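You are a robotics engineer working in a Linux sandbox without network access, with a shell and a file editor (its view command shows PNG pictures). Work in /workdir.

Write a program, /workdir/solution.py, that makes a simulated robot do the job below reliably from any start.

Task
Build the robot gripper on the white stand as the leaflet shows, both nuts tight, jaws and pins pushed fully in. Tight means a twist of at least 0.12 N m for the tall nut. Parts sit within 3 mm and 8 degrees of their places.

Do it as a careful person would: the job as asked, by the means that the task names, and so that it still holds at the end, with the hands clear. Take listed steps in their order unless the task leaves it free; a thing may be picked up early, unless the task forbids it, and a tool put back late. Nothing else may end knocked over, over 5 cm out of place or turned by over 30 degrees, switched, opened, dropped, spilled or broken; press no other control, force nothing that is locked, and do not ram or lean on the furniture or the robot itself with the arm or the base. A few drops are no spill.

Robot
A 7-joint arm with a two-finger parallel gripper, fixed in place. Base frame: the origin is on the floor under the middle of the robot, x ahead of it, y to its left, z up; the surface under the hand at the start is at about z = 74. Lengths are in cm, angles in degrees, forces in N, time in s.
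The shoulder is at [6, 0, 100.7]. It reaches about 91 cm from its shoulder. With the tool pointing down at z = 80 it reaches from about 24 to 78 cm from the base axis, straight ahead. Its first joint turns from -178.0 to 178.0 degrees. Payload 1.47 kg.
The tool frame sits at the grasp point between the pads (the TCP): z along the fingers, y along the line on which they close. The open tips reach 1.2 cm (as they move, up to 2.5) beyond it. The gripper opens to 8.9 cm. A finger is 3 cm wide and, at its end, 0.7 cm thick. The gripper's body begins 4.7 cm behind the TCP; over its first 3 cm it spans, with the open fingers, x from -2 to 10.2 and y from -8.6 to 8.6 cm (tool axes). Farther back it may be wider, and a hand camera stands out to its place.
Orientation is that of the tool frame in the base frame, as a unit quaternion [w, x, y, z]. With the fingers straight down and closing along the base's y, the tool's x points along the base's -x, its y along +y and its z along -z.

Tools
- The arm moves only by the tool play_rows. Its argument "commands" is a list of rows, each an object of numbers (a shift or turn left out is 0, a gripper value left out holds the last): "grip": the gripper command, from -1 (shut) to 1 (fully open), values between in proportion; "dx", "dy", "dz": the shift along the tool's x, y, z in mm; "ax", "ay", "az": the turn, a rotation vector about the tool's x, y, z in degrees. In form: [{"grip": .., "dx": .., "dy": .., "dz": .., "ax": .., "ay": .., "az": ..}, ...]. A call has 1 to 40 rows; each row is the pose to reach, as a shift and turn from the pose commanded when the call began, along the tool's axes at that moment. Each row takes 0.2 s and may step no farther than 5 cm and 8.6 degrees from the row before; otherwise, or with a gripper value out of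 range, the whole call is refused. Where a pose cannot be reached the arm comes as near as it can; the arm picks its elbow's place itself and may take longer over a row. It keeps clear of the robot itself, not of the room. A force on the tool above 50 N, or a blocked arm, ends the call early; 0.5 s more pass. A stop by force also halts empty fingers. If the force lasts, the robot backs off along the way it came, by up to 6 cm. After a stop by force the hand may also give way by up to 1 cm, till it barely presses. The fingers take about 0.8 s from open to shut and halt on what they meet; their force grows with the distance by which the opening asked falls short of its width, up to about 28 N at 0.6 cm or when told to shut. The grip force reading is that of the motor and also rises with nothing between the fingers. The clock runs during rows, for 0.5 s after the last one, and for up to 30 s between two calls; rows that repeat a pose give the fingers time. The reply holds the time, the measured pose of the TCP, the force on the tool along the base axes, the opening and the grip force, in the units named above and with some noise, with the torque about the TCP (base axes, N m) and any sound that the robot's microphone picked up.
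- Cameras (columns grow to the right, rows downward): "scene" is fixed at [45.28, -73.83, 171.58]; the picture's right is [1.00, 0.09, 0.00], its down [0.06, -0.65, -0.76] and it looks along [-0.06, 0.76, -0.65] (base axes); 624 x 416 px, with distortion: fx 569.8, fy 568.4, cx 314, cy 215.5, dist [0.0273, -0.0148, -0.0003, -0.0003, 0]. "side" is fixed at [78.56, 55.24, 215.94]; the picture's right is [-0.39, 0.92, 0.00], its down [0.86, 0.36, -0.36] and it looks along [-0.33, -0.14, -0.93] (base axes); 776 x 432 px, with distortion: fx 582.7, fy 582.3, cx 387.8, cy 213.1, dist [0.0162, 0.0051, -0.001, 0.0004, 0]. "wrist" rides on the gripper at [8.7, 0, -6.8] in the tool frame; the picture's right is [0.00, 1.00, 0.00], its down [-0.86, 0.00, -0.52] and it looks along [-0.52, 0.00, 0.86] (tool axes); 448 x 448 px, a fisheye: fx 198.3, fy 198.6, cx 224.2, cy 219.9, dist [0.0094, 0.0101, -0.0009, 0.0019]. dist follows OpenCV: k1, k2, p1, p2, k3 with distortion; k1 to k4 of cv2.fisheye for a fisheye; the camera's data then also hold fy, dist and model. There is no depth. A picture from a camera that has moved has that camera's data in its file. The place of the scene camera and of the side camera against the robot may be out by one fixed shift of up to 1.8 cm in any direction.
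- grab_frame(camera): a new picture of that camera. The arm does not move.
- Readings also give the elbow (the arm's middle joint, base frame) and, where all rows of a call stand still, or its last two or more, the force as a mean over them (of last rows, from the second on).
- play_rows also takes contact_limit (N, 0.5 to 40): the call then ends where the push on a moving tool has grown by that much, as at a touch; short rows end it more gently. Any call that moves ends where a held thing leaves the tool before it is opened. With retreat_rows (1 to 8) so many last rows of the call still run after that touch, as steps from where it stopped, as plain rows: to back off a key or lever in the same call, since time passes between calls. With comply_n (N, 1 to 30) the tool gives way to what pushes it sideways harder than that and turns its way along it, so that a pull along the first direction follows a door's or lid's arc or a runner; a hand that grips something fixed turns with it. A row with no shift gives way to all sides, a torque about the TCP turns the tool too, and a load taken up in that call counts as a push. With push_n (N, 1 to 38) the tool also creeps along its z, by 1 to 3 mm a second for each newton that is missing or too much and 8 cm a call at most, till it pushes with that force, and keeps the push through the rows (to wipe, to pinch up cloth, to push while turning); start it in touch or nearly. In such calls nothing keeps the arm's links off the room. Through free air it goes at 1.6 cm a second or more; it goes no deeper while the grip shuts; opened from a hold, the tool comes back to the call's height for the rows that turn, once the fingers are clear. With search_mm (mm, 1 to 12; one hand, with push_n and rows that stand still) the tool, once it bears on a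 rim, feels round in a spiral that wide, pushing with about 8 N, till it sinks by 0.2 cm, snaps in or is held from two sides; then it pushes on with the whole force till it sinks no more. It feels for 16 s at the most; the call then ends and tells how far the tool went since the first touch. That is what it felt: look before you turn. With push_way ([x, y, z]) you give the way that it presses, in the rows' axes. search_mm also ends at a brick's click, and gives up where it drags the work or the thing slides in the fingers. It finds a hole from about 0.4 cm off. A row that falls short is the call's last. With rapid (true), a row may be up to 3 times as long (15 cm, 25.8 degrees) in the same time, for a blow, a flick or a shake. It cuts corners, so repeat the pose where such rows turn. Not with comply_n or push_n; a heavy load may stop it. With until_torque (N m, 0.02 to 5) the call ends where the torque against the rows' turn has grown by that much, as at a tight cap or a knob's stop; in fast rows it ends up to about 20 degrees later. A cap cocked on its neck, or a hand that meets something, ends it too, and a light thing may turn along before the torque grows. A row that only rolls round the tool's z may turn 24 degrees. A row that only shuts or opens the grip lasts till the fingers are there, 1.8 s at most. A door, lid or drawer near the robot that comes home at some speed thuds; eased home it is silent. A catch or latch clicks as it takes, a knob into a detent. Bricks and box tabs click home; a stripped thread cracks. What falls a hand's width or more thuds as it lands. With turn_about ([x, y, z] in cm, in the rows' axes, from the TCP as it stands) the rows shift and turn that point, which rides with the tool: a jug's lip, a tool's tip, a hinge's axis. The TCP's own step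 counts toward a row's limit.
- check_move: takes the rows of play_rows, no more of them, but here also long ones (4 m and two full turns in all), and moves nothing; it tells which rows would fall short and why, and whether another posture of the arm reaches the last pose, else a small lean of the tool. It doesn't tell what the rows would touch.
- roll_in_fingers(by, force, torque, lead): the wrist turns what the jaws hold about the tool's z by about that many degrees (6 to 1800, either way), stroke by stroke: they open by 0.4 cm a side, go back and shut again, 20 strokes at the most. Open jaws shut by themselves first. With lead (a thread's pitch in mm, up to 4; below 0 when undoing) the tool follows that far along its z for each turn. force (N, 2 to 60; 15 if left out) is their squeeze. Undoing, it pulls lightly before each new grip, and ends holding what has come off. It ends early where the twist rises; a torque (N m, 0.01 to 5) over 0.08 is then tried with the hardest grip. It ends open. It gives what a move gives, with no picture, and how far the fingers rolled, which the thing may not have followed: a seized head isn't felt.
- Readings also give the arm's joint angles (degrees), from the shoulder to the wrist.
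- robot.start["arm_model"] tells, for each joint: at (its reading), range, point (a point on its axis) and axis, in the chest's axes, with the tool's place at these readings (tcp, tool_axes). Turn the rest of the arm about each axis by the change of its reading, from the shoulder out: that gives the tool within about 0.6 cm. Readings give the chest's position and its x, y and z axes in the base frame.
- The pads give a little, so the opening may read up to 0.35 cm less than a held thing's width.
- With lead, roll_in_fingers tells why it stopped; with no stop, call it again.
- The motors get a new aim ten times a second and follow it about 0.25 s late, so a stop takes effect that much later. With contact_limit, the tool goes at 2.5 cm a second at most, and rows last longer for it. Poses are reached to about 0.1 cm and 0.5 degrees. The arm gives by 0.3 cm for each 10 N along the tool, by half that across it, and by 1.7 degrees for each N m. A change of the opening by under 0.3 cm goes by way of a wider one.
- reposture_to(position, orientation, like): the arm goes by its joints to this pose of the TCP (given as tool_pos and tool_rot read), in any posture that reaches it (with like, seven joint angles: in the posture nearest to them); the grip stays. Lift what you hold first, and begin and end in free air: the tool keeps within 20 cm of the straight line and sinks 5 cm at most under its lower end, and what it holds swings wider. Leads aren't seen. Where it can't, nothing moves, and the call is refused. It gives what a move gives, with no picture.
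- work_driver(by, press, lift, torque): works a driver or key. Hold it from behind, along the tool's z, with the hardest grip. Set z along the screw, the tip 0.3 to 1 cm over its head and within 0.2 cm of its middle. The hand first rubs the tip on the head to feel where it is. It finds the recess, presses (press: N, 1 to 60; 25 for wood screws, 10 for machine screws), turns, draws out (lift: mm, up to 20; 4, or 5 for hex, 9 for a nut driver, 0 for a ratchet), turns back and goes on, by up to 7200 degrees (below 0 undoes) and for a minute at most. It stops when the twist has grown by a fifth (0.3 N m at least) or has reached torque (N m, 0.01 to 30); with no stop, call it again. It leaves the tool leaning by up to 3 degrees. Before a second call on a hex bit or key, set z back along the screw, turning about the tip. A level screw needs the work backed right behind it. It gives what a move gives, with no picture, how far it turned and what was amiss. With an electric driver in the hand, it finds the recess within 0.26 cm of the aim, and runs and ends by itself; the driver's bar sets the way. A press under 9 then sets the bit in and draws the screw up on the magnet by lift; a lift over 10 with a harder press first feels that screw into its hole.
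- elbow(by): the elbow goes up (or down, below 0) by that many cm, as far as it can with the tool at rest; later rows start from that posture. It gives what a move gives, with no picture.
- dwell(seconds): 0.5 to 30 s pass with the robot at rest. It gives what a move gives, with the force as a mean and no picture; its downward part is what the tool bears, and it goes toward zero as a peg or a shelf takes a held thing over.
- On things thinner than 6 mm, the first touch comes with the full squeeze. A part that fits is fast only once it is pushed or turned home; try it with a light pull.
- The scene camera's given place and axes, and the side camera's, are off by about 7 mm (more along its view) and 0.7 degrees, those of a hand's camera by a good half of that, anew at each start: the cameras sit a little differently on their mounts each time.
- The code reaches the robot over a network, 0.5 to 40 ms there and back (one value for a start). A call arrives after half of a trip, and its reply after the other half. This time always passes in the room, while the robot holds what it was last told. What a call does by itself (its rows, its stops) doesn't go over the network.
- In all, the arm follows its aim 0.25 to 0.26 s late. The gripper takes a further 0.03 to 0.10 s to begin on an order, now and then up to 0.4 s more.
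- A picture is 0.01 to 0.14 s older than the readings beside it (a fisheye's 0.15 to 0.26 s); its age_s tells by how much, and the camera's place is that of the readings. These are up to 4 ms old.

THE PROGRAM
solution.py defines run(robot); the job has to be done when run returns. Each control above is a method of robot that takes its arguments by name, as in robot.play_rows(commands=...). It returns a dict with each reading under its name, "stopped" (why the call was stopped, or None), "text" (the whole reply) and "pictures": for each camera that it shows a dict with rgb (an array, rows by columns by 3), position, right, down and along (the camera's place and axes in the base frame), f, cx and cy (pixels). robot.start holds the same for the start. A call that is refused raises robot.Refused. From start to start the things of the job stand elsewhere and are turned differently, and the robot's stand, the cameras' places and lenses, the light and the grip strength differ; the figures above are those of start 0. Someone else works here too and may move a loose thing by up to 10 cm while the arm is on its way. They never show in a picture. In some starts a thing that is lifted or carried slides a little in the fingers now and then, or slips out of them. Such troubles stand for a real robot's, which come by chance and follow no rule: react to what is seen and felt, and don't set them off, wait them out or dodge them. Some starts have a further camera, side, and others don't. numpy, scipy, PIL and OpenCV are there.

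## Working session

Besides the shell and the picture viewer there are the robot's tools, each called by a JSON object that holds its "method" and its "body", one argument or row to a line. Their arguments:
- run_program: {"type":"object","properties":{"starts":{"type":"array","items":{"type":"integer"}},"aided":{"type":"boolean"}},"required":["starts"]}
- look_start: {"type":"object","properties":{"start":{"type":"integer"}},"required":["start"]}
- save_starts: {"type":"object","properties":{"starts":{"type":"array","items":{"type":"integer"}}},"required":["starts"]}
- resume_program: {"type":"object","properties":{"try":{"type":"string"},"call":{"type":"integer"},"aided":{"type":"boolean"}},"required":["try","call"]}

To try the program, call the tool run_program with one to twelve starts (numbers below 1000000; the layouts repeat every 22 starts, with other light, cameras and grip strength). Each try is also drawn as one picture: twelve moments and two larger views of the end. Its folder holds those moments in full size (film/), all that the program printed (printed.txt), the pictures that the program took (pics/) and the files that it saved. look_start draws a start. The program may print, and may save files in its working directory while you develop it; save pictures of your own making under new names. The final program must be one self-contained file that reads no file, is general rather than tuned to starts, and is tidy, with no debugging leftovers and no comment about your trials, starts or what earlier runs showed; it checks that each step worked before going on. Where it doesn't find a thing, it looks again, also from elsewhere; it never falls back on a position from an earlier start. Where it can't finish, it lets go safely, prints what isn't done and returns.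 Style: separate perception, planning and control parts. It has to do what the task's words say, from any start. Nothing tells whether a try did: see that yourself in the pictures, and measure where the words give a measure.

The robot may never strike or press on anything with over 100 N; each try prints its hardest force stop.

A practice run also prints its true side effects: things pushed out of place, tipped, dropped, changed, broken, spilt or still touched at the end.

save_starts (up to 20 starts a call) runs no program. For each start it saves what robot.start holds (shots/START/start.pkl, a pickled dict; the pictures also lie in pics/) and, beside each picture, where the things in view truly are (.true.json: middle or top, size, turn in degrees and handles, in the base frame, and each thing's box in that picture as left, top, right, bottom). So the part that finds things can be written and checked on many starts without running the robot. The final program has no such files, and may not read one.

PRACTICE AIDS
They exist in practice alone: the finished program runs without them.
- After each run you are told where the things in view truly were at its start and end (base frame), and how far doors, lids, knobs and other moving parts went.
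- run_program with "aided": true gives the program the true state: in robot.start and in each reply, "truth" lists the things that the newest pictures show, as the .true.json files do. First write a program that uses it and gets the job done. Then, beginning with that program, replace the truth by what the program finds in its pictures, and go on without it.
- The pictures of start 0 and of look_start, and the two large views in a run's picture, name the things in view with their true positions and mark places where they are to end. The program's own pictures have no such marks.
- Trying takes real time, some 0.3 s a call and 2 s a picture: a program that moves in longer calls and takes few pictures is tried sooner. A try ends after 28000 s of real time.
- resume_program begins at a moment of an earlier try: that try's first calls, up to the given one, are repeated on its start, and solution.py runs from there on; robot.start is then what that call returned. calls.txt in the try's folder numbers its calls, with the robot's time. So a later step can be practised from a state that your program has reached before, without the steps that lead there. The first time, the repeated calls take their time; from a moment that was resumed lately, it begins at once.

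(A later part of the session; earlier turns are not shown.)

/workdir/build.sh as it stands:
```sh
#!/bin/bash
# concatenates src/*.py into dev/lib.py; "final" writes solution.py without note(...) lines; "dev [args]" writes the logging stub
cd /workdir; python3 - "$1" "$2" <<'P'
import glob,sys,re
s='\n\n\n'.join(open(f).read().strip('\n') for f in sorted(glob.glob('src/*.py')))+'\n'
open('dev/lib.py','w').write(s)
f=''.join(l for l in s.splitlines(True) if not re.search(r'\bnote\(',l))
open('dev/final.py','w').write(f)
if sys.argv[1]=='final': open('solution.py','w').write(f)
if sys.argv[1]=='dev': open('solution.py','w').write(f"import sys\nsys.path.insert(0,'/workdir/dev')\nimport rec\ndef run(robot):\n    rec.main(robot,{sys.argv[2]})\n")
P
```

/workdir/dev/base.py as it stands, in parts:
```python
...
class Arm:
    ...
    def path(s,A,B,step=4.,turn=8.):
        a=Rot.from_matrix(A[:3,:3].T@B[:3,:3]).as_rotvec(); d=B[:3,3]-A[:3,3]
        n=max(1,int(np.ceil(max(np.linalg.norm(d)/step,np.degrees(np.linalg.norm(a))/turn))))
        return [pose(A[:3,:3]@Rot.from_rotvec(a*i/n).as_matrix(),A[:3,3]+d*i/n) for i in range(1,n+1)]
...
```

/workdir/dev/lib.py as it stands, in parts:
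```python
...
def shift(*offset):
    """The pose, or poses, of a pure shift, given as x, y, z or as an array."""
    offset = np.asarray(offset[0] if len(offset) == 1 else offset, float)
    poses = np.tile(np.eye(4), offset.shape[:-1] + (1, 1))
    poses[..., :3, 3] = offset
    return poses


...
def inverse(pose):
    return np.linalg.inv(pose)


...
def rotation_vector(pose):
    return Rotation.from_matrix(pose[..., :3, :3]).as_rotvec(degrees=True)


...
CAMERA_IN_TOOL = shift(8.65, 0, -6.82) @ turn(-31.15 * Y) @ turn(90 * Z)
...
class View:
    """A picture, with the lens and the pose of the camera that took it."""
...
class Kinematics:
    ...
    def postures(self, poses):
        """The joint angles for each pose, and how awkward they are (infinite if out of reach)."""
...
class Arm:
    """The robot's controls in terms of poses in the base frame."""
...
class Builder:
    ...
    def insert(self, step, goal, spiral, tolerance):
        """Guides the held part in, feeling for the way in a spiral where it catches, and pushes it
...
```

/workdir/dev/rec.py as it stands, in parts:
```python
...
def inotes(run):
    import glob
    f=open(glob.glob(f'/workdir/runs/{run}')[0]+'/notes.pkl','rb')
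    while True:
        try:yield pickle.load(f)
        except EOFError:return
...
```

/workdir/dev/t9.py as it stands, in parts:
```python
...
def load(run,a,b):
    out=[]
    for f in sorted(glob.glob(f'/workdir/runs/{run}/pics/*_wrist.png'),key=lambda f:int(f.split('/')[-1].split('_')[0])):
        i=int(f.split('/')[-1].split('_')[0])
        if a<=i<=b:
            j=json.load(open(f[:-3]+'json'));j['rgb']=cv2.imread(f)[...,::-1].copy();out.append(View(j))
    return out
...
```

View /workdir/runs/035_start4019/film.png

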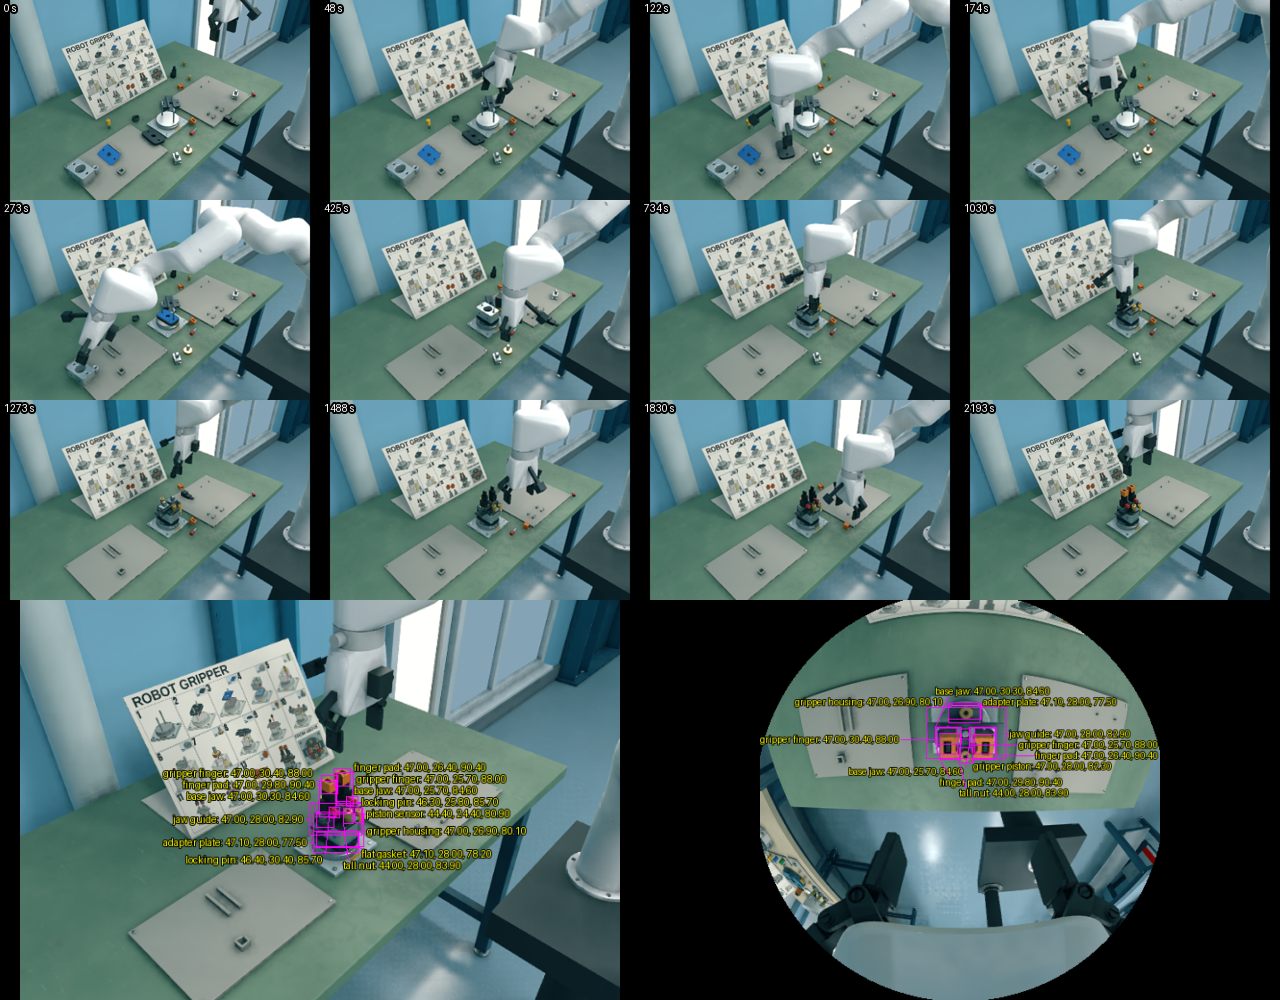

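```bash
cd /workdir && awk '$1>1030 && $1<1092{printf "%s:%s:%s ", $1,$2,substr($4,1,4)}' runs/035_start4019/calls.txt; echo; cd dev; cat > t14.py <<'EOF'
from t9 import *
K=next(n['kin'] for n in inotes('028_start23') if n['tag']=='STEP')
for f in sorted(glob.glob('/workdir/runs/035_start4019/pics/1[01]??_wrist.json')):
    i=int(f.split('/')[-1].split('_')[0])
    if 1040<i<1175:
        j=json.load(open(f));j['rgb']=np.zeros((4,4,3));T=View(j).given_pose@inverse(CAMERA_IN_TOOL)
        print(i,T[:3,3],T[:3,2],K.postures(T))
print(K.limits,K.shoulder)
EOF
python t14.py; grep -c REFUSED ../runs/0{15,17,21,28}*/rec.txt | tr '\n' ' '
```

```text
1031:1773.5:grab 1032:1774.3:play 1033:1777.9:repo 1034:1778.6:play 1035:1779.6:dwel 1036:1779.6:grab 1037:1780.4:play 1038:1783.2:repo 1039:1783.9:play 1040:1784.9:dwel 1041:1785.0:grab 1042:1788.1:play 1043:1790.0:repo 1044:1793.8:play 1045:1797.2:repo 1046:1797.9:play 1047:1798.9:dwel 1048:1798.9:grab 1049:1799.7:play 1050:1802.5:repo 1051:1803.2:play 1052:1804.2:dwel 1053:1804.2:grab 1054:1805.0:play 1055:1808.6:repo 1056:1809.4:play 1057:1810.4:dwel 1058:1810.4:grab 1059:1813.5:play 1060:1815.7:repo 1061:1820.8:play 1062:1823.5:repo 1063:1824.6:dwel 1064:1824.6:grab 1065:1825.4:play 1066:1826.1:play 1067:1828.8:repo 1068:1829.8:play 1069:1830.8:dwel 1070:1830.8:grab 1071:1831.6:play 1072:1834.3:repo 1073:1835.1:play 1074:1836.1:dwel 1075:1836.1:grab 1076:1839.6:play 1077:1841.9:repo 1078:1847.8:play 1079:1850.5:repo 1080:1851.3:play 1081:1852.3:dwel 1082:1852.3:grab 1083:1853.1:play 1084:1855.8:repo 1085:1856.6:play 1086:1857.6:dwel 1087:1857.6:grab 1088:1858.4:play 1089:1861.7:repo 1090:1862.5:play 1091:1863.5:dwel 
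1043 [34.39 18.62 83.77] [-0.  0. -1.] (array([ 33.24, -12.1 ,  -0.  , 153.59,   0.07,  38.56, 153.27]), array(0.33))
1048 [35.22 18.92 83.84] [-0. -0. -1.] (array([ 32.97, -10.5 ,  -0.  , 151.87,  -0.15,  38.7 ,  48.08]), array(0.))
1053 [34.13 19.63 83.68] [ 0.  0. -1.] (array([  34.9 ,  -11.32,   -0.  ,  153.04,    0.02,   38.25, -100.1 ]), array(0.06))
1065 [33.91 19.35 83.75] [ 0.  0. -1.] (array([  34.73,  -12.2 ,   -0.  ,  153.79,    0.02,   38.21, -130.18]), array(0.17))
1070 [34.98 19.76 83.74] [-0. -0. -1.] (array([ 34.36,  -9.79,  -0.  , 151.32,  -0.24,  38.65, -25.61]), array(0.))
1075 [34.6  18.56 83.74] [ 0.  0. -1.] (array([ 33.  , -11.85,  -0.  , 153.43,  -0.05,  38.35, 122.9 ]), array(0.14))
1088 [34.11 19.66 83.71] [ 0. -0. -1.] (array([ 35.03, -11.31,  -0.  , 152.94,  -0.21,  38.42, -99.79]), array(0.06))
1093 [35.33 19.18 83.84] [-0. -0. -1.] (array([ 33.18, -10.04,  -0.  , 151.4 ,   0.06,  38.74,  32.78]), array(0.))
1098 [34.47 18.5  83.75] [ 0. -0. -1.] (array([ 33.1 , -12.18,  -0.  , 153.74,  -0.29,  38.33, 138.24]), array(0.22))
1111 [34.52 18.48 83.77] [-0. -0. -1.] (array([ 33.  , -12.  ,  -0.  , 153.47,  -0.17,  38.63, 123.14]), array(0.14))
1116 [35.   19.75 83.66] [ 0. -0. -1.] (array([ 34.35,  -9.74,  -0.  , 151.51,  -0.35,  38.25, -25.51]), array(0.))
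1121 [33.93 19.25 83.68] [ 0.  0. -1.] (array([  34.55,  -12.14,   -0.  ,  153.86,    0.1 ,   38.14, -130.6 ]), array(0.17))
1134 [33.96 19.3  83.65] [-0. -0. -1.] (array([  34.61,  -11.84,   -0.  ,  153.57,    0.07,   38.34, -130.26]), array(0.17))
1139 [34.92 19.77 83.9 ] [-0. -0. -1.] (array([ 34.38, -10.15,  -0.  , 151.39,  -0.03,  38.87, -25.68]), array(0.))
1144 [34.44 18.39 83.62] [ 0. -0. -1.] (array([ 32.95, -12.1 ,  -0.  , 153.93,  -0.2 ,  38.1 , 122.94]), array(0.14))
1156 [35.17 18.79 83.71] [-0.   -0.01 -1.  ] (array([ 32.89, -10.42,  -0.  , 152.02,  -0.34,  38.62,  63.19]), array(0.01))
1163 [34.89 19.62 83.73] [ 0. -0. -1.] (array([ 34.29, -10.24,  -0.  , 151.89,  -0.35,  38.24, -40.35]), array(0.))
1168 [33.83 19.05 83.7 ] [ 0. -0. -1.] (array([  34.44,  -12.49,   -0.  ,  154.12,   -0.12,   38.33, -145.39]), array(0.27))
[[-175.  175.]
 [-116.  118.]
 [-175.  175.]
 [  -3.  181.]
 [-175.  175.]
 [ -95.  178.]
 [-175.  175.]] [  5.99  -0.01 100.68]
../runs/015_start31/rec.txt:0 ../runs/015_start32/rec.txt:0 ../runs/015_start33/rec.txt:0 ../runs/015_start34/rec.txt:0 ../runs/015_start36/rec.txt:0 ../runs/015_start38/rec.txt:0 ../runs/015_start39/rec.txt:0 ../runs/015_start40/rec.txt:0 ../runs/015_start41/rec.txt:0 ../runs/015_start42/rec.txt:0 ../runs/015_start43/rec.txt:0 ../runs/017_start22/rec.txt:0 ../runs/017_start23/rec.txt:0 ../runs/017_start24/rec.txt:0 ../runs/017_start25/rec.txt:0 ../runs/017_start26/rec.txt:0 ../runs/017_start27/rec.txt:0 ../runs/017_start28/rec.txt:0 ../runs/017_start29/rec.txt:0 ../runs/017_start30/rec.txt:0 ../runs/017_start35/rec.txt:15 ../runs/017_start37/rec.txt:6 ../runs/021_start1021/rec.txt:0 ../runs/021_start50/rec.txt:0 ../runs/021_start51/rec.txt:0 ../runs/021_start52/rec.txt:0 ../runs/021_start53/rec.txt:0 ../runs/021_start54/rec.txt:0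 ../runs/021_start55/rec.txt:0 ../runs/021_start56/rec.txt:0 ../runs/021_start57/rec.txt:15 ../runs/021_start58/rec.txt:0 ../runs/021_start59/rec.txt:0 ../runs/028_start2003/rec.txt:0 ../runs/028_start2004/rec.txt:0 ../runs/028_start2005/rec.txt:0 ../runs/028_start2008/rec.txt:0 ../runs/028_start2012/rec.txt:0 ../runs/028_start2013/rec.txt:0 ../runs/028_start2015/rec.txt:16 ../runs/028_start2017/rec.txt:0 ../runs/028_start23/rec.txt:0 ../runs/028_start29/rec.txt:0 ../runs/028_start34/rec.txt:0 
```

```bash
cd /workdir && python - <<'EOF'
import cv2,numpy as np,os
ims=[]
for r in ('035_start4017','035_start4019','035_start4020'):
    row=[]
    for c in ('scene','wrist'):
        im=cv2.imread(f'runs/{r}/pics/000_{c}.png');row.append(cv2.resize(im,(int(im.shape[1]*420/im.shape[0]),420)))
    im=np.hstack(row);ims.append(np.pad(im,((0,0),(0,1200-im.shape[1]),(0,0))))
cv2.imwrite('pics/v.png',np.vstack(ims))
EOF
```

```text
(no output)
```

View /workdir/pics/v.png

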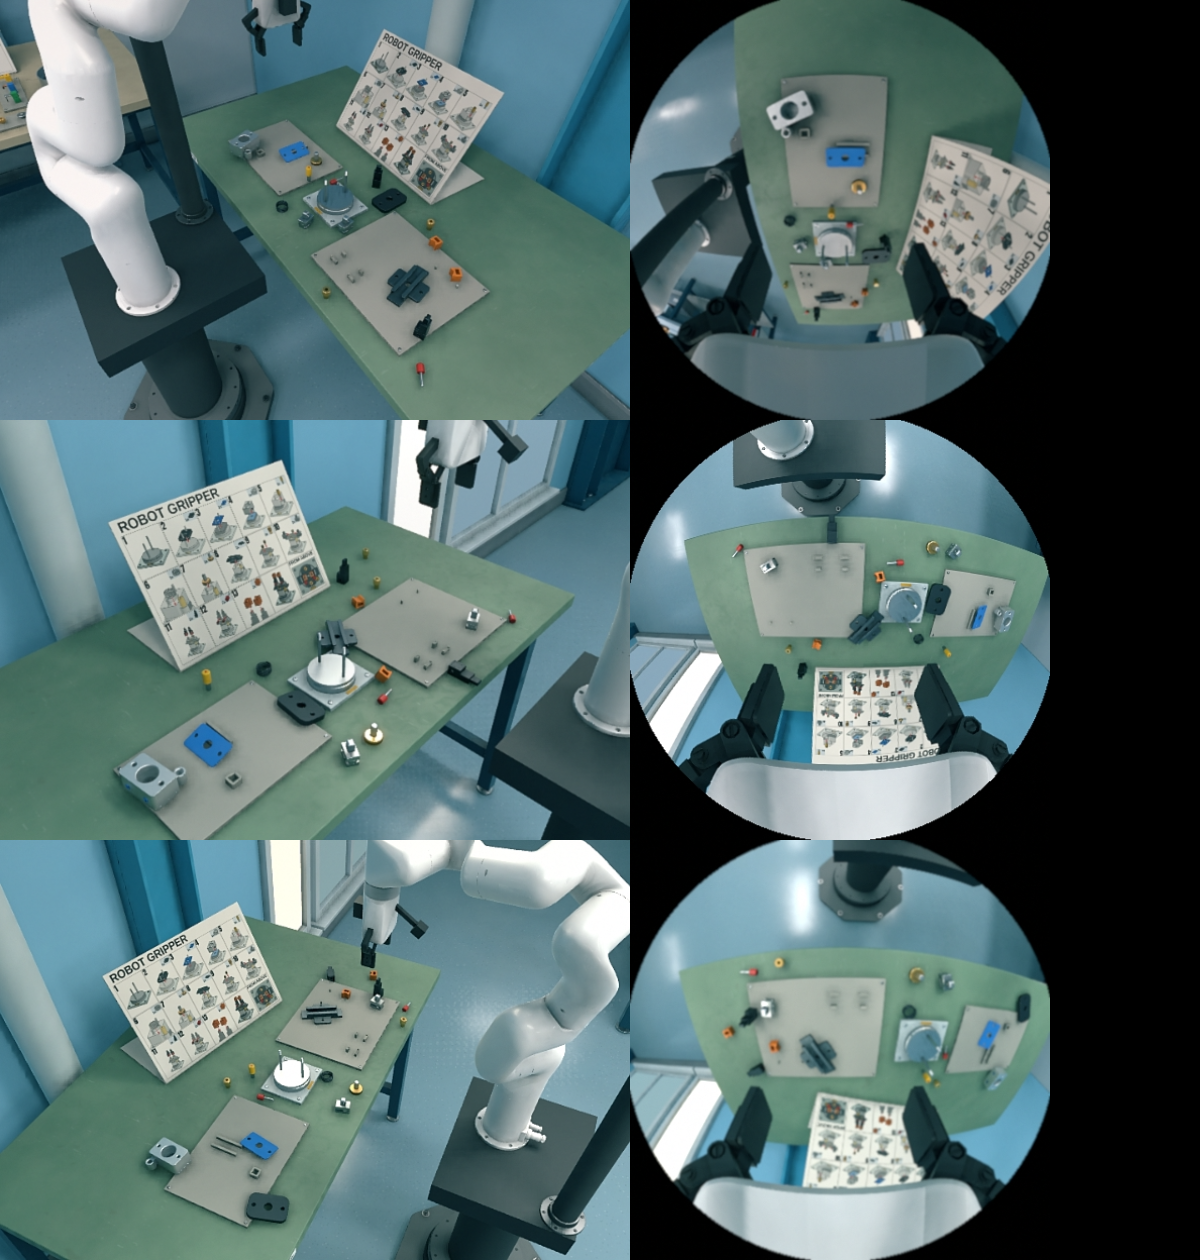

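```bash
cd /workdir && grep -B2 -A3 REFUSED runs/017_start37/rec.txt | cut -c1-700; grep -n -B3 -A3 "straight" runs/017_start37/log.txt | cut -c1-250; echo; grep  -A1 REFUSED runs/028_start2015/rec.txt | cut -c1-420 | sed 's/tool_rot.*joint/ joint/'; grep -h "straight\|nocarry" runs/0{15,17,21,28}*/log.txt | cut -c1-200
```

```text
639 play_rows {'commands': 1} =>  clock: 1259.1 | tool_pos: [48.83, 7.98, 96.61] | tool_rot: [0.0, 0.924, 0.002, 0.383] | ft_force: [0.0, 0.5, -0.3] | torque: [-0.04, 0.02, -0.03] | finger_gap: 2.1 | grip_force: 27.8 | joint angles: [25.8, -12.7, 5.1, 142.9, 113.7, -22.2, -91.9]
640 play_rows {'commands': 1} =>  clock: 1259.9 | tool_pos: [48.77, 7.9, 99.6] | tool_rot: [0.0, 0.924, 0.001, 0.382] | ft_force: [-1.1, 0.2, -1.1] | torque: [-0.04, 0.0, -0.01] | finger_gap: 2.1 | grip_force: 28.2 | joint angles: [32.8, -14.4, -3.3, 136.4, 127.1, -26.6, -109.1]
REFUSED reposture_to {'position': [56.68, 36.06, 106.14], 'orientation': [-0.25, 0.76, 0.51, 0.3], 'like': [29.25, 6.93, -1.65, 107.43, 50.93, 42.13, -72.19]} it found no way there; nothing moved
REFUSED reposture_to {'position': [56.68, 36.06, 106.14], 'orientation': [-0.25, 0.76, 0.51, 0.3], 'like': [-0.75, 6.93, 28.35, 107.43, 50.93, 42.13, -72.19]} it found no way there; nothing moved
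REFUSED reposture_to {'position': [56.68, 36.06, 106.14], 'orientation': [-0.25, 0.76, 0.51, 0.3], 'like': [-25.75, 6.93, 53.35, 107.43, 50.93, 42.13, -72.19]} it found no way there; nothing moved
REFUSED reposture_to {'position': [56.68, 36.06, 106.14], 'orientation': [-0.25, 0.76, 0.51, 0.3], 'like': [-50.75, 6.93, 78.35, 107.43, 50.93, 42.13, -72.19]} it found no way there; nothing moved
REFUSED reposture_to {'position': [56.68, 36.06, 106.14], 'orientation': [-0.25, 0.76, 0.51, 0.3], 'like': [59.25, 6.93, -31.65, 107.43, 50.93, 42.13, -72.19]} it found no way there; nothing moved
REFUSED reposture_to {'position': [56.68, 36.06, 106.14], 'orientation': [-0.25, 0.76, 0.51, 0.3], 'like': [84.25, 6.93, -56.65, 107.43, 50.93, 42.13, -72.19]} it found no way there; nothing moved
641 play_rows {'commands': 17} =>  clock: 1264.1 | tool_pos: [56.68, 35.98, 105.9] | tool_rot: [-0.25, 0.763, 0.514, 0.301] | ft_force: [0.1, -0.7, -1.2] | torque: [-0.03, 0.02, 0.01] | finger_gap: 2.1 | grip_force: 27.7 | joint angles: [51.4, 7.8, -25.4, 107.3, 54.7, 44.2, -74.4]
642 reposture_to {'position': [51.48, 28.35, 97.35], 'orientation': [-0.12, 0.78, 0.62, -0.03], 'like': [27.47, 17.6, -0.82, 92.94, 12.84, 76.49, -53.73]} =>  clock: 1265.7 | tool_pos: [51.48, 28.37, 97.35] | tool_rot: [-0.116, 0.778, 0.616, -0.034] | ft_force: [-0.7, -1.0, -0.9] | torque: [-0.01, 0.02, -0.03] | finger_gap: 2.1 | grip_force: 28.1 | joint angles: [26.9, 17.5, -0.2, 93.1, 12.7, 76.3, -53.8]
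643 reposture_to {'position': [51.51, 9.68, 99.74], 'orientation': [0.19, 0.8, 0.46, -0.33], 'like': [25.7, 28.27, 0.0, 78.45, -25.24, 110.86, -35.27]} =>  clock: 1267.3 | tool_pos: [51.59, 9.7, 99.72] | tool_rot: [0.191, 0.8, 0.462, -0.332] | ft_force: [-0.1, 0.0, -1.8] | torque: [0.0, 0.02, 0.01] | finger_gap: 2.1 | grip_force: 27.9 | joint angles: [25.7, 28.5, -0.1, 78.2, -25.2, 111.0, -35.4]
157-#156 c634 t1252 cpu77 before 0.74 0.82 1.00 TRUE[ 0.01 -0.03 -0.03] tilt 90/90
158-#157 c636 t1255 cpu77 shut 2.11 2.10 [-0.03 -0.02  0.02] [-0.4, 0.1, 1.0]
159-#158 c637 t1256 cpu77 nocarry True [ 22.3  20.6  -1.5 161.9  19.2 -47.3   1.8]
160:#159 c640 t1260 cpu78 straight [  32.8  -14.4   -3.3  136.4  127.1  -26.6 -109.1] [ 29.25   6.93  -1.65 107.43  50.93  42.13 -72.19]
161-#160 c644 t1269 cpu78 MISHAP the part has slipped out of the fingers
162-#161 c659 t1288 cpu79 spot finger 0.64 0.55 TRUE[ 0.   -0.01 -0.03] tilt 90/90
163-#162 c668 t1299 cpu80 locate finger 0.62 0.58 0.00 0.04 TRUE[-0.   -0.01 -0.03] tilt 90/90

REFUSED reposture_to {'position': [-31.2, 41.8, 97.0], 'orientation': [0.0, -0.71, 0.71, 0.0], 'like': [131.66, 17.17, 0.0, 94.56, -0.0, 68.27, -138.34]} it found no way there; nothing moved
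REFUSED reposture_to {'position': [-31.2, 41.8, 97.0], 'orientation': [0.0, -0.71, 0.71, 0.0], 'like': [101.66, 17.17, 30.0, 94.56, -0.0, 68.27, -138.34]} it found no way there; nothing moved
REFUSED reposture_to {'position': [-31.2, 41.8, 97.0], 'orientation': [0.0, -0.71, 0.71, 0.0], 'like': [76.66, 17.17, 55.0, 94.56, -0.0, 68.27, -138.34]} it found no way there; nothing moved
2 reposture_to {'position': [-31.2, 41.8, 97.0], 'orientation': [0.0, -0.71, 0.71, 0.0], 'like': [51.66, 17.17, 80.0, 94.56, -0.0, 68.27, -138.34]} =>  clock: 5.8 | tool_pos: [-31.11, 41.83, 97.0] |  joint angles: [80.3, 32.3, 65.9, 93.2, -30.2, 74.5, -118.9]
--
REFUSED reposture_to {'position': [-22.0, 41.4, 92.9], 'orientation': [-0.04, 0.73, -0.68, 0.07], 'like': [96.86, 14.86, 32.95, 106.31, -15.1, 68.84, -137.74]} it found no way there; nothing moved
5 reposture_to {'position': [-22.0, 41.4, 92.9], 'orientation': [-0.04, 0.73, -0.68, 0.07], 'like': [66.86, 14.86, 62.95, 106.31, -15.1, 68.84, -137.74]} =>  clock: 8.7 | tool_pos: [-22.08, 41.37, 92.85] |  joint angles: [76.8, 21.4, 56.9, 105.7, -24.7, 71.6, -130.9]
--
REFUSED reposture_to {'position': [-24.96, 39.57, 86.92], 'orientation': [0.0, 0.92, 0.38, -0.0], 'like': [128.03, 12.86, 0.0, 117.95, 0.0, 49.19, 83.03]} it found no way there; nothing moved
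REFUSED reposture_to {'position': [-24.96, 39.57, 86.92], 'orientation': [0.0, 0.92, 0.38, -0.0], 'like': [98.03, 12.86, 30.0, 117.95, 0.0, 49.19, 83.03]} it found no way there; nothing moved
REFUSED reposture_to {'position': [-24.96, 39.57, 86.92], 'orientation': [0.0, 0.92, 0.38, -0.0], 'like': [73.03, 12.86, 55.0, 117.95, 0.0, 49.19, 83.03]} it found no way there; nothing moved
193 reposture_to {'position': [-24.96, 39.57, 86.92], 'orientation': [0.0, 0.92, 0.38, -0.0], 'like': [48.03, 12.86, 80.0, 117.95, 0.0, 49.19, 83.03]} =>  clock: 288.0 | tool_pos: [-24.99, 39.54, 86.88] |  joint angles: [79.0, 20.7, 52.6, 116.9, -20.8, 52.3, 98.0]
--
REFUSED reposture_to {'position': [-24.78, 39.59, 85.92], 'orientation': [0.0, 0.26, 0.97, -0.0], 'like': [127.85, 13.63, 0.0, 118.74, -0.0, 47.63, -22.14]} it found no way there; nothing moved
REFUSED reposture_to {'position': [-24.78, 39.59, 85.92], 'orientation': [0.0, 0.26, 0.97, -0.0], 'like': [97.85, 13.63, 30.0, 118.74, -0.0, 47.63, -22.14]} it found no way there; nothing moved
REFUSED reposture_to {'position': [-24.78, 39.59, 85.92], 'orientation': [0.0, 0.26, 0.97, -0.0], 'like': [72.85, 13.63, 55.0, 118.74, -0.0, 47.63, -22.14]} it found no way there; nothing moved
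198 reposture_to {'position': [-24.78, 39.59, 85.92], 'orientation': [0.0, 0.26, 0.97, -0.0], 'like': [47.85, 13.63, 80.0, 118.74, -0.0, 47.63, -22.14]} =>  clock: 293.5 | tool_pos: [-24.75, 39.64, 85.95] |  joint angles: [72.3, 25.7, 60.2, 117.4, -28.5, 52.7, -2.0]
--
REFUSED reposture_to {'position': [-24.85, 39.76, 88.92], 'orientation': [0.0, -0.61, 0.79, 0.0], 'like': [127.8, 11.28, 0.0, 116.45, -0.0, 52.28, -127.2]} it found no way there; nothing moved
REFUSED reposture_to {'position': [-24.85, 39.76, 88.92], 'orientation': [0.0, -0.61, 0.79, 0.0], 'like': [97.8, 11.28, 30.0, 116.45, -0.0, 52.28, -127.2]} it found no way there; nothing moved
REFUSED reposture_to {'position': [-24.85, 39.76, 88.92], 'orientation': [0.0, -0.61, 0.79, 0.0], 'like': [72.8, 11.28, 55.0, 116.45, -0.0, 52.28, -127.2]} it found no way there; nothing moved
204 reposture_to {'position': [-24.85, 39.76, 88.92], 'orientation': [0.0, -0.61, 0.79, 0.0], 'like': [47.8, 11.28, 80.0, 116.45, -0.0, 52.28, -127.2]} =>  clock: 299.8 | tool_pos: [-24.86, 39.78, 88.89] |  joint angles: [73.7, 20.4, 58.5, 115.7, -21.3, 55.2, -112.1]
--
REFUSED reposture_to {'position': [-25.85, 39.31, 86.43], 'orientation': [-0.0, 0.57, 0.82, -0.0], 'like': [129.0, 13.9, 0.0, 117.41, 0.0, 48.69, 18.49]} it found no way there; nothing moved
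REFUSED reposture_to {'position': [-25.85, 39.31, 86.43], 'orientation': [-0.0, 0.57, 0.82, -0.0], 'like': [99.0, 13.9, 30.0, 117.41, 0.0, 48.69, 18.49]} it found no way there; nothing moved
REFUSED reposture_to {'position': [-25.85, 39.31, 86.43], 'orientation': [-0.0, 0.57, 0.82, -0.0], 'like': [74.0, 13.9, 55.0, 117.41, 0.0, 48.69, 18.49]} it found no way there; nothing moved
210 reposture_to {'position': [-25.85, 39.31, 86.43], 'orientation': [-0.0, 0.57, 0.82, -0.0], 'like': [49.0, 13.9, 80.0, 117.41, 0.0, 48.69, 18.49]} =>  clock: 307.8 | tool_pos: [-25.85, 39.27, 86.41] |  joint angles: [76.5, 24.2, 56.9, 116.3, -25.5, 52.8, 36.6]
#71 c257 t397 cpu37 nocarry True [ 83.1 -13.7 -63.7 177.    9.2 -18.5 -28.8]
#248 c1043 t1768 cpu112 nocarry True [  3.1  48.6  -0.3 119.2  -0.3 -48.    0.3]
#158 c637 t1256 cpu77 nocarry True [ 22.3  20.6  -1.5 161.9  19.2 -47.3   1.8]
#159 c640 t1260 cpu78 straight [  32.8  -14.4   -3.3  136.4  127.1  -26.6 -109.1] [ 29.25   6.93  -1.65 107.43  50.93  42.13 -72.19]
#246 c1022 t1818 cpu131 nocarry True [ 28.2  38.8  -3.  152.2  22.1 -69.3   6.6]
#123 c524 t907 cpu73 nocarry True [-22.6  53.8  -1.8  65.7 -22.1  85.1 -11.4]
#61 c271 t383 cpu48 nocarry True [69.9 56.8  3.3 58.1 -3.9 95.2 -1.5]
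#168 c688 t1316 cpu86 nocarry True [ 12.1  42.4   0.  131.3  -4.1 -53.7   0.7]
#160 c662 t1265 cpu86 nocarry True [ 25.9  17.3   3.6 129.8  59.1  27.5  71.9]
#225 c954 t1726 cpu179 nocarry True [ 35.5  26.7   1.5 149.4  24.1 -44.7  -3. ]
#160 c643 t1243 cpu79 nocarry True [ 26.   38.5  -2.2 154.6  21.7 -71.4   7. ]
#227 c928 t1651 cpu117 nocarry True [ 30.   41.9  -1.8 137.3  49.  -58.4   0.2]
#232 c968 t1711 cpu127 nocarry True [ 20.   14.1  -3.1 135.  -67.   22.5 -72.1]
#237 c1008 t1763 cpu130 nocarry True [ 28.7  38.6  -2.5 151.7  24.1 -68.6   6.6]
#60 c240 t354 cpu42 nocarry True [ 111.3    9.9 -106.7  172.5  -52.9  -27.3   44.3]
#134 c599 t1011 cpu72 nocarry True [-42.4  50.6  -1.5  71.3  24.3  83.5  65.3]
#174 c684 t1307 cpu77 nocarry False [-56.5  23.7  20.3 114.8 -12.1  42.6   1.1]
#166 c660 t1279 cpu80 nocarry True [ 24.   21.3  -0.5 158.2  23.4 -44.3   0. ]
#233 c952 t1692 cpu112 nocarry True [ 30.5  41.9  -2.3 137.5  48.8 -58.4   0.5]
#79 c313 t437 cpu38 nocarry True [ 82.5 -14.1 -63.3 177.2   9.6 -18.6 -29.7]
```

```bash
cd /workdir && cat src/31_grasps.py
```

```text
PAD_HALF_WIDTH = 1.5


@dataclass
class Grip:
    """Two opposite faces of a part: the ends, along one axis, of a box in the part's frame."""
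    axis: int
    low: tuple
    high: tuple
    cost: float = 0.0


def round_grip(diameter, bottom, top, cost=0.0):
    return Grip(1, (0, -diameter / 2, bottom), (0, diameter / 2, top), cost)


def end_grip(length, x, y, middle=0.0):
    return Grip(2, (middle - x, -y, 0), (middle + x, y, length), 3)


GRIPS = {
    "adapter": [Grip(0, (-2.8, -2.9, 0), (2.8, 2.9, 1.0)),
                Grip(1, (-1.5, -4.2, 0), (1.5, 4.2, 1.0), 3)],
    "gasket": [Grip(0, (-2.4, -3.3, 0), (2.4, 3.3, 0.2)),
               Grip(1, (-1.8, -3.9, 0), (1.8, 3.9, 0.2), 1.5)],
    "housing": [Grip(0, (-2.4, -3.3, 0), (2.4, 3.3, 3.6)),
                Grip(1, (-1.8, -3.9, 0), (1.8, 3.9, 3.6), 1), end_grip(3.6, 2.4, 3.9)],
    "sensor": [round_grip(1.48, 1.9, 4.15), round_grip(1.0, 0.1, 1.9, 3), end_grip(4.38, 0.3, 0.3)],
    "spring": [round_grip(3.0, 0, 1.55), end_grip(1.55, 1.1, 1.1)],
    "piston": [round_grip(1.18, 1.0, 3.25), round_grip(3.18, 0.15, 0.9, 2), end_grip(3.4, 0.3, 0.3)],
    "guide": [Grip(1, (-4.3, -1.58, 0.6), (4.3, 1.58, 1.9)),
              Grip(1, (-1.8, -3.9, 0), (1.8, 3.9, 0.6), 1),
              Grip(1, (2.4, -1.58, 0), (5.6, 1.58, 0.6), 2),
              Grip(0, (-2.4, 1.6, 0), (2.4, 3.3, 0.6), 3)],
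    "nut": [round_grip(1.6, 1.2, 2.52), end_grip(2.6, 0.4, 0.4)],
    "jaw": [Grip(1, (-1.7, -1.1, 1.35), (1.7, 1.1, 2.25)),
            Grip(0, (-1.7, -1.1, 0), (1.7, 1.1, 2.25), 1),
            *(Grip(axis, (-0.6, -0.6, 2.25), (0.6, 0.6, 3.8), 1) for axis in (0, 1)),
            end_grip(4.0, 0.45, 0.45)],
    "finger": [Grip(1, (-1.1, -1.05, 0), (0.2, 1.05, 4.6)),
               Grip(0, (-1.1, -1.05, 0), (1.1, 1.05, 2.6), 0.5), end_grip(6.3, 0.25, 0.55, -0.45)],
    "pin": [round_grip(1.38, 2.5, 3.95), round_grip(0.45, 0.15, 2.5, 3), end_grip(4.1, 0.2, 0.2)],
    "pad": [Grip(axis, (-1.2, -1.1, 0), (0.8, 1.1, 2.0), float(axis != 1)) for axis in range(3)]}


@lru_cache(maxsize=2)
def grasps(kind):
    """The ways to hold a part: tool poses in its frame, widths held and costs."""
    poses, widths, costs = map(np.concatenate, zip(*(
        grasps_by(kind.solid, grip, pitch) for grip in GRIPS[kind.name]
        for pitch in range(0, 1 if (kind.symmetry, grip.axis) == (ROUND, 2) else 360, 15))))
    poses = np.vstack([poses, poses @ turn(180 * Z)]).astype(np.float32)
    return poses, np.tile(widths, 2), np.tile(costs - costs.min(), 2)


def grasps_by(solid, grip, pitch):
    """The grasps by one grip that come from one direction. A grasp is the cheaper, the farther
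    the pads reach over the faces and the nearer they hold to the part's middle."""
    low, high = np.array(grip.low), np.array(grip.high)
    width, centre = (high - low)[grip.axis], (low + high) / 2
    base = frame(np.eye(3)[grip.axis], -X if grip.axis == 2 else -Z, centre) @ turn(pitch * Y)
    face = lattice(*(np.linspace(a, b, 1 + 14 * (b > a and i != grip.axis))
                     for i, (a, b) in enumerate(zip(low, high)))).reshape(-1, 3)
    x, _, z = apply(inverse(base), face).T
    depths = np.r_[np.arange(z.max(), z.min() + 0.15, -max(0.15, np.ptp(z) / 11)), z.max() + (0.3, 0.55)]
    offset, depth = lattice(np.arange(-6, 7) * 0.4, depths).reshape(-1, 2).T
    inside = np.minimum(PAD_HALF_WIDTH - np.abs(x - offset[:, None]), depth[:, None] - z)
    shares = (inside > 0.02) / np.maximum((inside > 0.02).sum(1, keepdims=True), 1)
    spread = np.sqrt(np.abs(shares @ (x * x + z * z) - (shares @ x) ** 2 - (shares @ z) ** 2))
    bite = inside.max(1)
    costs = (grip.cost + 0.6 / np.clip(bite, 0.05, 1.3) + 0.2 / np.clip(spread, 0.02, 0.8)
             + 0.3 * np.abs(shares @ x) + 0.25 * np.abs(offset) + 0.1 * (depth - shares @ z))
    origins = offset[:, None] * X + (depth - tip_reach(width))[:, None] * Z
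    good = (bite >= min(0.27, solid.high[2] - 0.01)) & (spread > 0.13)
    points = apply(inverse(base), solid.points[:700])
    points[:, 1] = np.abs(points[:, 1])
    points = points[(points[:, 1] > width / 2 + 0.05) | (points[:, 2] < origins[:, 2].max() - 4)]
    for gap in (width, min(width + 1.2, OPEN_GAP)):
        for box in hand_boxes(gap)[[0, 2, 6]]:
            good[good] = box_distance(points - origins[good, None], *box).min(1, initial=1) > 0.15
    return base @ shift(origins[good]), np.full(good.sum(), width), costs[good]


def equivalents(kind, pose):
    """The poses in which a part fills the same space. For a round part, the first has a level y."""
    if kind.symmetry == ROUND and abs(pose[2, 2]) < 0.9999:
        pose = frame(unit(np.cross(Z, pose[:3, 2])), pose[:3, 2], pose[:3, 3])
    return pose @ turn(np.linspace(0, 360, kind.symmetry or 24, endpoint=False)[:, None] * Z)


STEEPEST_LEAN = 62
BACK_OFF = 3.5
LEAST_ROOM = 0.05


@dataclass
class Hold:
    """The hand at a part: the poses of both, the width held and the opening to come or go with."""
    part: np.ndarray
    tool: np.ndarray
    width: float = 0.0
    opening: float = 0.0
    cost: float = 0.0


class Site:
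    """A place where a part is taken or left, in any one of some poses. With the part the hand
    moves along a way (a vector that points away); without it, along its fingers."""

    def __init__(self, kinematics, obstacles, kind, poses, way=4 * Z, steepest=STEEPEST_LEAN,
                 choices=None, misses=()):
        self.kinematics, self.obstacles, self.poses, self.way = kinematics, obstacles, poses, way
        self.misses = misses
        self.grasps, self.widths, self.grasp_costs = choices or grasps(kind)
        self.holds = {}
        leans = np.degrees(np.arccos(np.clip(-self.grasps[:, :3, 2] @ poses[:, 2, :3].T, -1, 1)))
        self.costs = np.full(leans.shape, np.inf)
        for width in np.unique(self.widths):
            pairs = np.argwhere((leans <= steepest) & (self.widths == width)[:, None])
            for first in range(0, len(pairs), 2000):
                grasp, pose = pairs[first:first + 2000].T
                self.costs[grasp, pose] = self._rough_costs(poses[pose] @ self.grasps[grasp], width)
        self.costs += (leans / 40) ** 2 + leans / 60

    def _rough_costs(self, tools, width):
        """What the things under the fingertips, reach, the leaflet and earlier misses add to the cost."""
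        sides = width / 2 + np.array([0.1, 0.65])
        tips = lattice(np.linspace(-1.55, 1.55, 7), np.r_[sides, -sides], [tip_reach(width)])
        tips = apply(tools, tips.reshape(-1, 3))
        heights = (tips[..., 2] - self.obstacles.skyline(tips)).min(1)
        costs = np.where(heights > -0.03, 6 * np.maximum(0.2 - heights, 0), np.inf)
        costs[np.isfinite(costs)] += self.kinematics.postures(tools[np.isfinite(costs)])[1]
        near = np.isfinite(costs) & (self.obstacles.leaflet_room(tools, np.zeros((1, 3))) < 5)
        rooms = self.obstacles.leaflet_room(tools[near], hand_points(round(width, 1), np.inf))
        costs[near] += np.where(rooms < LEAST_ROOM, np.inf, 0)
        for miss in self.misses:
            apart = inverse(miss) @ tools
            costs += 4 * apart[:, 1, 1] ** 4 * apart[:, 2, 2] ** 16 * np.exp(-(apart[:, :3, 3] ** 2).sum(1))
        return costs

    def hold(self, grasp):
        """A good hold with one of the grasps, or None if the hand has no room for it."""
        if grasp not in self.holds:
            holds = []
            for pose in np.argsort(self.costs[grasp]):
                least = min([hold.cost for hold in holds], default=np.inf)
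                if self.costs[grasp, pose] + 0.15 * len(holds) >= least:
                    break
                holds += filter(None, [self._fit_hand(grasp, pose)])
            self.holds[grasp] = min(holds, key=lambda hold: hold.cost, default=None)
        return self.holds[grasp]

    def is_open(self):
        """Whether the hand has room for any grasp."""
        return plan_transfer(self, self) is not None

    def _fit_hand(self, grasp, pose):
        tool, width = self.poses[pose] @ self.grasps[grasp], self.widths[grasp]
        shut = AMPLE_ROOM
        for share in np.linspace(0, 1, 3):
            shut = min(shut, self.obstacles.clearance(shift(share * self.way) @ tool, width))
            if shut < LEAST_ROOM:
                return None
        prices = []
        for opening in np.unique(np.minimum(width + np.array([0.5, 0.8, 1.3]), OPEN_GAP))[::-1]:
            room = min(shut, self.obstacles.clearance(tool, opening, BACK_OFF))
            if room >= LEAST_ROOM:
                prices.append((0.12 / room + 0.35 / (opening - width) - 0.56, opening))
            if room == shut:
                break
        if not prices:
            return None
        price, opening = min(prices)
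        behind = tool @ shift(-BACK_OFF * Z)
        ends = np.array([shift(self.way) @ tool, behind, raised(tool, TABLE_Z + 20)])
        if (np.isinf(self.kinematics.postures(ends)[1]).any()
                or any(self.obstacles.clearance(shift(up * Z) @ behind, opening) < LEAST_ROOM for up in (2, 5))):
            return None
        return Hold(self.poses[pose], tool, width, opening, self.costs[grasp, pose] + price)


@dataclass
class Transfer:
    take: Hold
    leave: Hold
    cost: float


def plan_transfer(source, target, limit=np.inf):
    """The cheapest way to bring a part from one site to another in one grasp, or None."""
    bounds = source.grasp_costs + source.costs.min(1) + target.costs.min(1)
    best, slack = None, 0.0
    for grasp in np.argsort(bounds)[:400]:
        if bounds[grasp] + slack >= limit:
            break
        if (take := source.hold(grasp)) and (leave := target.hold(grasp)):
            cost = source.grasp_costs[grasp] + take.cost + leave.cost
            slack += 0.05
            if cost < limit:
                best, limit = Transfer(take, leave, cost), cost
    return best


ROLLED_WAY = 1.0


def plan_rolling(kinematics, scene, part):
    """The transfer in which the shut fingertips, resting on a round part that lies on its side,
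    roll it a little toward where there is more room; or None."""
    obstacles, axis = Obstacles(scene, part), part.pose[:3, 2]
    points = apply(part.pose, part.kind.solid.points)
    top = points[points[:, 2] > points[:, 2].max() - 0.08].mean(0)
    hub = part.middle + (top - part.middle) @ axis * axis
    way = max((side * unit(np.cross(axis, Z)) for side in (1, -1)), key=lambda way: min(
        solid.distance(apply(inverse(pose), top + 2 * way)) for solid, pose in scene.things(part)))
    best, least = None, np.inf
    for lean, yaw, offset in product((0, 12, 22, 30, -12, -22), range(0, 360, 30), (0, -0.9, 0.9)):
        tilt = turn_about(hub, lean * np.cross(Z, way))
        begin = (tilt @ frame(way, -Z, top - ROLLED_WAY / 2 * way) @ turn(yaw * Z)
                 @ shift(offset, 0, -tip_reach(0)))
        end = shift(ROLLED_WAY * (way + rotate(tilt, way))) @ begin
        tools = np.array([begin, end, raised(begin @ shift(-BACK_OFF * Z), TABLE_Z + 20)])
        room = min(obstacles.clearance(tool, 0, BACK_OFF) for tool in tools[:2])
        cost = kinematics.postures(tools)[1].max() + abs(lean) / 15 + abs(offset) / 3
        if room >= LEAST_ROOM and cost + 0.12 / room < least:
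            least = cost + 0.12 / room
            best = Transfer(Hold(part.pose, begin), Hold(shift(ROLLED_WAY * way) @ part.pose, end), least)
    return best


def free_spots(kinematics, scene, part, origin, count):
    """Level places with room all round, within easy reach and away from the table's edge, that
    lie near a part's way from its origin to the stand."""
    spots = apply(scene.stand, lattice(np.arange(-40, 41, 1.5), np.arange(-10, 12, 1.5), [0]).reshape(-1, 3))
    patch = lattice(*[np.linspace(-1, 1, 15) * (part.kind.solid.reach + 0.7)] * 2, [0]).reshape(-1, 3)
    heights = scene.ground(spots[:, None] + rotate(scene.stand, patch), -2)
    spots[:, 2] = heights.max(1)
    spots = spots[np.ptp(heights, axis=1) < 0.05]
    room = np.min([solid.distance(apply(inverse(pose), spots + Z)) - 4 * (solid in (STAND, LEAFLET))
                   for solid, pose in scene.things(part) if solid not in MATS], axis=0)
    reach = np.linalg.norm((spots - kinematics.shoulder)[:, :2], axis=1)
    ways = np.linspace(origin, spots, 20) - scene.stand[:3, 3]
    past_stand = np.linalg.norm(ways[5:, :, :2], axis=-1).min(0) < 7
    carried = np.linalg.norm(spots - origin, axis=1) + np.linalg.norm(ways[-1], axis=1)
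    merits = (np.minimum(room - part.kind.solid.reach, 4) - ((reach - 51) / 9) ** 2
              - 0.04 * carried - 1.5 * past_stand)
    for _ in range(count):
        spot = spots[merits.argmax()]
        merits[np.linalg.norm(spots - spot, axis=1) < 8] = -np.inf
        yield spot


def settled(kind, pose, scene):
    """The pose in which a part comes to rest that is let go just over the ground."""
    points = apply(pose, kind.solid.points)
    righting = swing(rotate(pose, kind.nearest_rest(pose[2, :3])), Z)
    pose = turn_about(points[points[:, 2].argmin()], righting) @ pose
    points = apply(pose, kind.solid.points)
    return shift(0, 0, -(points[:, 2] - scene.ground(points)).min()) @ pose


def resting_poses(kind, rest, spot, stand):
    """Poses of a part that lies on a spot with one direction up, turned in all ways."""
    attitude = turn(swing(rest, Z)) @ shift(-kind.solid.middle)
    attitude = shift(0, 0, -apply(attitude, kind.solid.points)[:, 2].min()) @ attitude
    yaws = rotation_vector(stand)[2] + np.arange(0, 360, 30)
    poses = shift(spot) @ turn(yaws[:, None] * Z) @ attitude
    if abs(rest[2]) == 1:
        return poses
    spins = np.linspace(0, 360, kind.symmetry or 8, endpoint=False)
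    return (poses[:, None] @ turn(spins[:, None] * Z)).reshape(-1, 4, 4)
```

```bash
cd /workdir && cat > solution.py <<'EOF'
import sys
sys.path.insert(0,'/workdir/dev')
import rec,lib,pickle
from lib import *
def rows_to(a,poses):
    return [dict(zip(("dx","dy","dz","ax","ay","az"),np.r_[10*p[:3,3],rotation_vector(p)].tolist())) for p in inverse(a)@poses]
def run(robot):
    lib.note=lambda *a,**k:None
    print(robot.start['text'][:1500])
    K=next(n['kin'] for n in rec.inotes('028_start23') if n['tag']=='STEP')
    arm=Arm(robot);P=arm.pose
    print(P,K.postures(P))
    for dz in (-6,0,6):
        r=robot.check_move(commands=rows_to(P,(shift(0,0,dz)@P)[None]))
        print(dz,{k:v for k,v in r.items() if k not in('pictures','truth')})
EOF
```

```text
(no output)
```

{"method": "resume_program", "body": {
  "try": "035_start4019",
  "call": 1061,
  "aided": true
}}

```text
start 4019: the program ran to its end; ended at 1818 s after 3 calls; force stops 0; side effects: none; picture: runs/036_start4019/film.png
truly, at the start (base frame, cm): adapter plate middle [45.3, 37.7, 75.2], turned -95.0 degrees; flat gasket middle [50.0, 54.5, 75.7], turned -88.0 degrees; gripper housing middle [49.9, 64.3, 76.6], turned -82.0 degrees; return spring middle [58.2, 34.9, 74.8], turned -61.0 degrees; gripper piston middle [32.0, 33.8, 75.7], turned -140.0 degrees; piston sensor middle [61.9, 45.3, 76.2], turned -94.0 degrees; jaw guide middle [54.1, 18.6, 75.9], turned -38.0 degrees; base jaw middle [32.1, 39.6, 76.0], turned -33.0 degrees; gripper finger middle [29.2, 10.1, 75.1], turned 141.0 degrees; locking pin middle [36.7, 24.6, 74.7], turned -173.0 degrees; finger pad middle [59.7, 5.3, 75.0], turned 160.0 degrees; base jaw middle [36.7, -4.5, 76.8], turned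 113.0 degrees; gripper finger middle [68.9, 0.2, 77.1], turned 9.0 degrees; locking pin middle [32.6, -13.4, 74.7], turned -142.0 degrees; finger pad middle [40.2, 21.1, 75.4], turned 104.0 degrees; tall nut middle [61.3, -3.1, 75.3], turned -96.0 degrees
truly, at the end (base frame, cm): adapter plate middle [47.1, 28.0, 77.5], turned -90.0 degrees; flat gasket middle [47.1, 28.0, 78.2], turned -90.0 degrees; gripper housing middle [47.0, 26.9, 80.1], turned -90.0 degrees; return spring middle [47.0, 28.0, 79.7], turned -72.0 degrees; gripper piston middle [47.0, 27.9, 82.2], turned -169.0 degrees; piston sensor middle [44.4, 24.4, 80.9], turned -54.0 degrees; jaw guide middle [46.9, 28.0, 82.9], turned 90.0 degrees; base jaw middle [46.9, 25.5, 84.6], turned 90.0 degrees; gripper finger middle [46.9, 25.5, 88.0], turned -90.0 degrees; locking pin middle [46.2, 25.5, 85.7], turned -91.0 degrees; finger pad middle [59.7, 5.3, 75.0], turned 160.0 degrees; base jaw middle [46.9, 30.3, 84.6], turned -90.0 degrees; gripper finger middle [46.9, 30.3, 88.0], turned 90.0 degrees; locking pin middle [46.0, 30.3, 85.7], turned -89.0 degrees; finger pad middle [34.7, 19.2, 75.1], turned 102.0 degrees; tall nut middle [44.0, 28.0, 83.9], turned -87.0 degrees
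clock: 1817.9
tool_pos: [31.4, 19.96, 92.34]
tool_rot: [-0.084, 0.876, 0.06, 0.471]
ft_force: [-0.3, 0.1, -0.3]
torque: [0.04, -0.02, 0.01]
finger_gap: 8.89
grip_force: 0.0
joint angles: [71.7, -11.6, 15.6, 175.0, 84.6, -50.9, -12.6]
elbow: [4.28, -0.39, 130.26]
out of reach, approached as far as the arm can: row 14 (row 14: the arm would meet the robot's body; short by 1.7 cm and 6.0 degrees)
joints allow a turn about the tool's z of: [180.0, 0.0]
chest position: [-0.01, -0.0, 100.71]
chest axes: [[1.0, 0.0, 0.0], [0.0, 1.0, 0.0], [0.0, 0.0, 1.0]]
[[ 0.55  0.18  0.82 31.4 ]
 [ 0.03 -0.98  0.2  19.96]
 [ 0.84 -0.09 -0.54 92.34]
 [ 0.    0.    0.    1.  ]] (array([ 86.84, -11.12,  -0.  , 175.  ,  83.74, -53.86, -12.98]), array(2.7))
-6 {'stopped': None, 'text': "would fall short: row 1 (row 1: the arm would meet the robot's body; short by 6.0 cm and 0.0 degrees; another posture of the arm reaches the last pose)", 'would fall short': "row 1 (row 1: the arm would meet the robot's body; short by 6.0 cm and 0.0 degrees; another posture of the arm reaches the last pose)"}
0 {'stopped': None, 'text': 'every row is in reach', 'every row is in reach': ''}
6 {'stopped': None, 'text': 'every row is in reach', 'every row is in reach': ''}
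```

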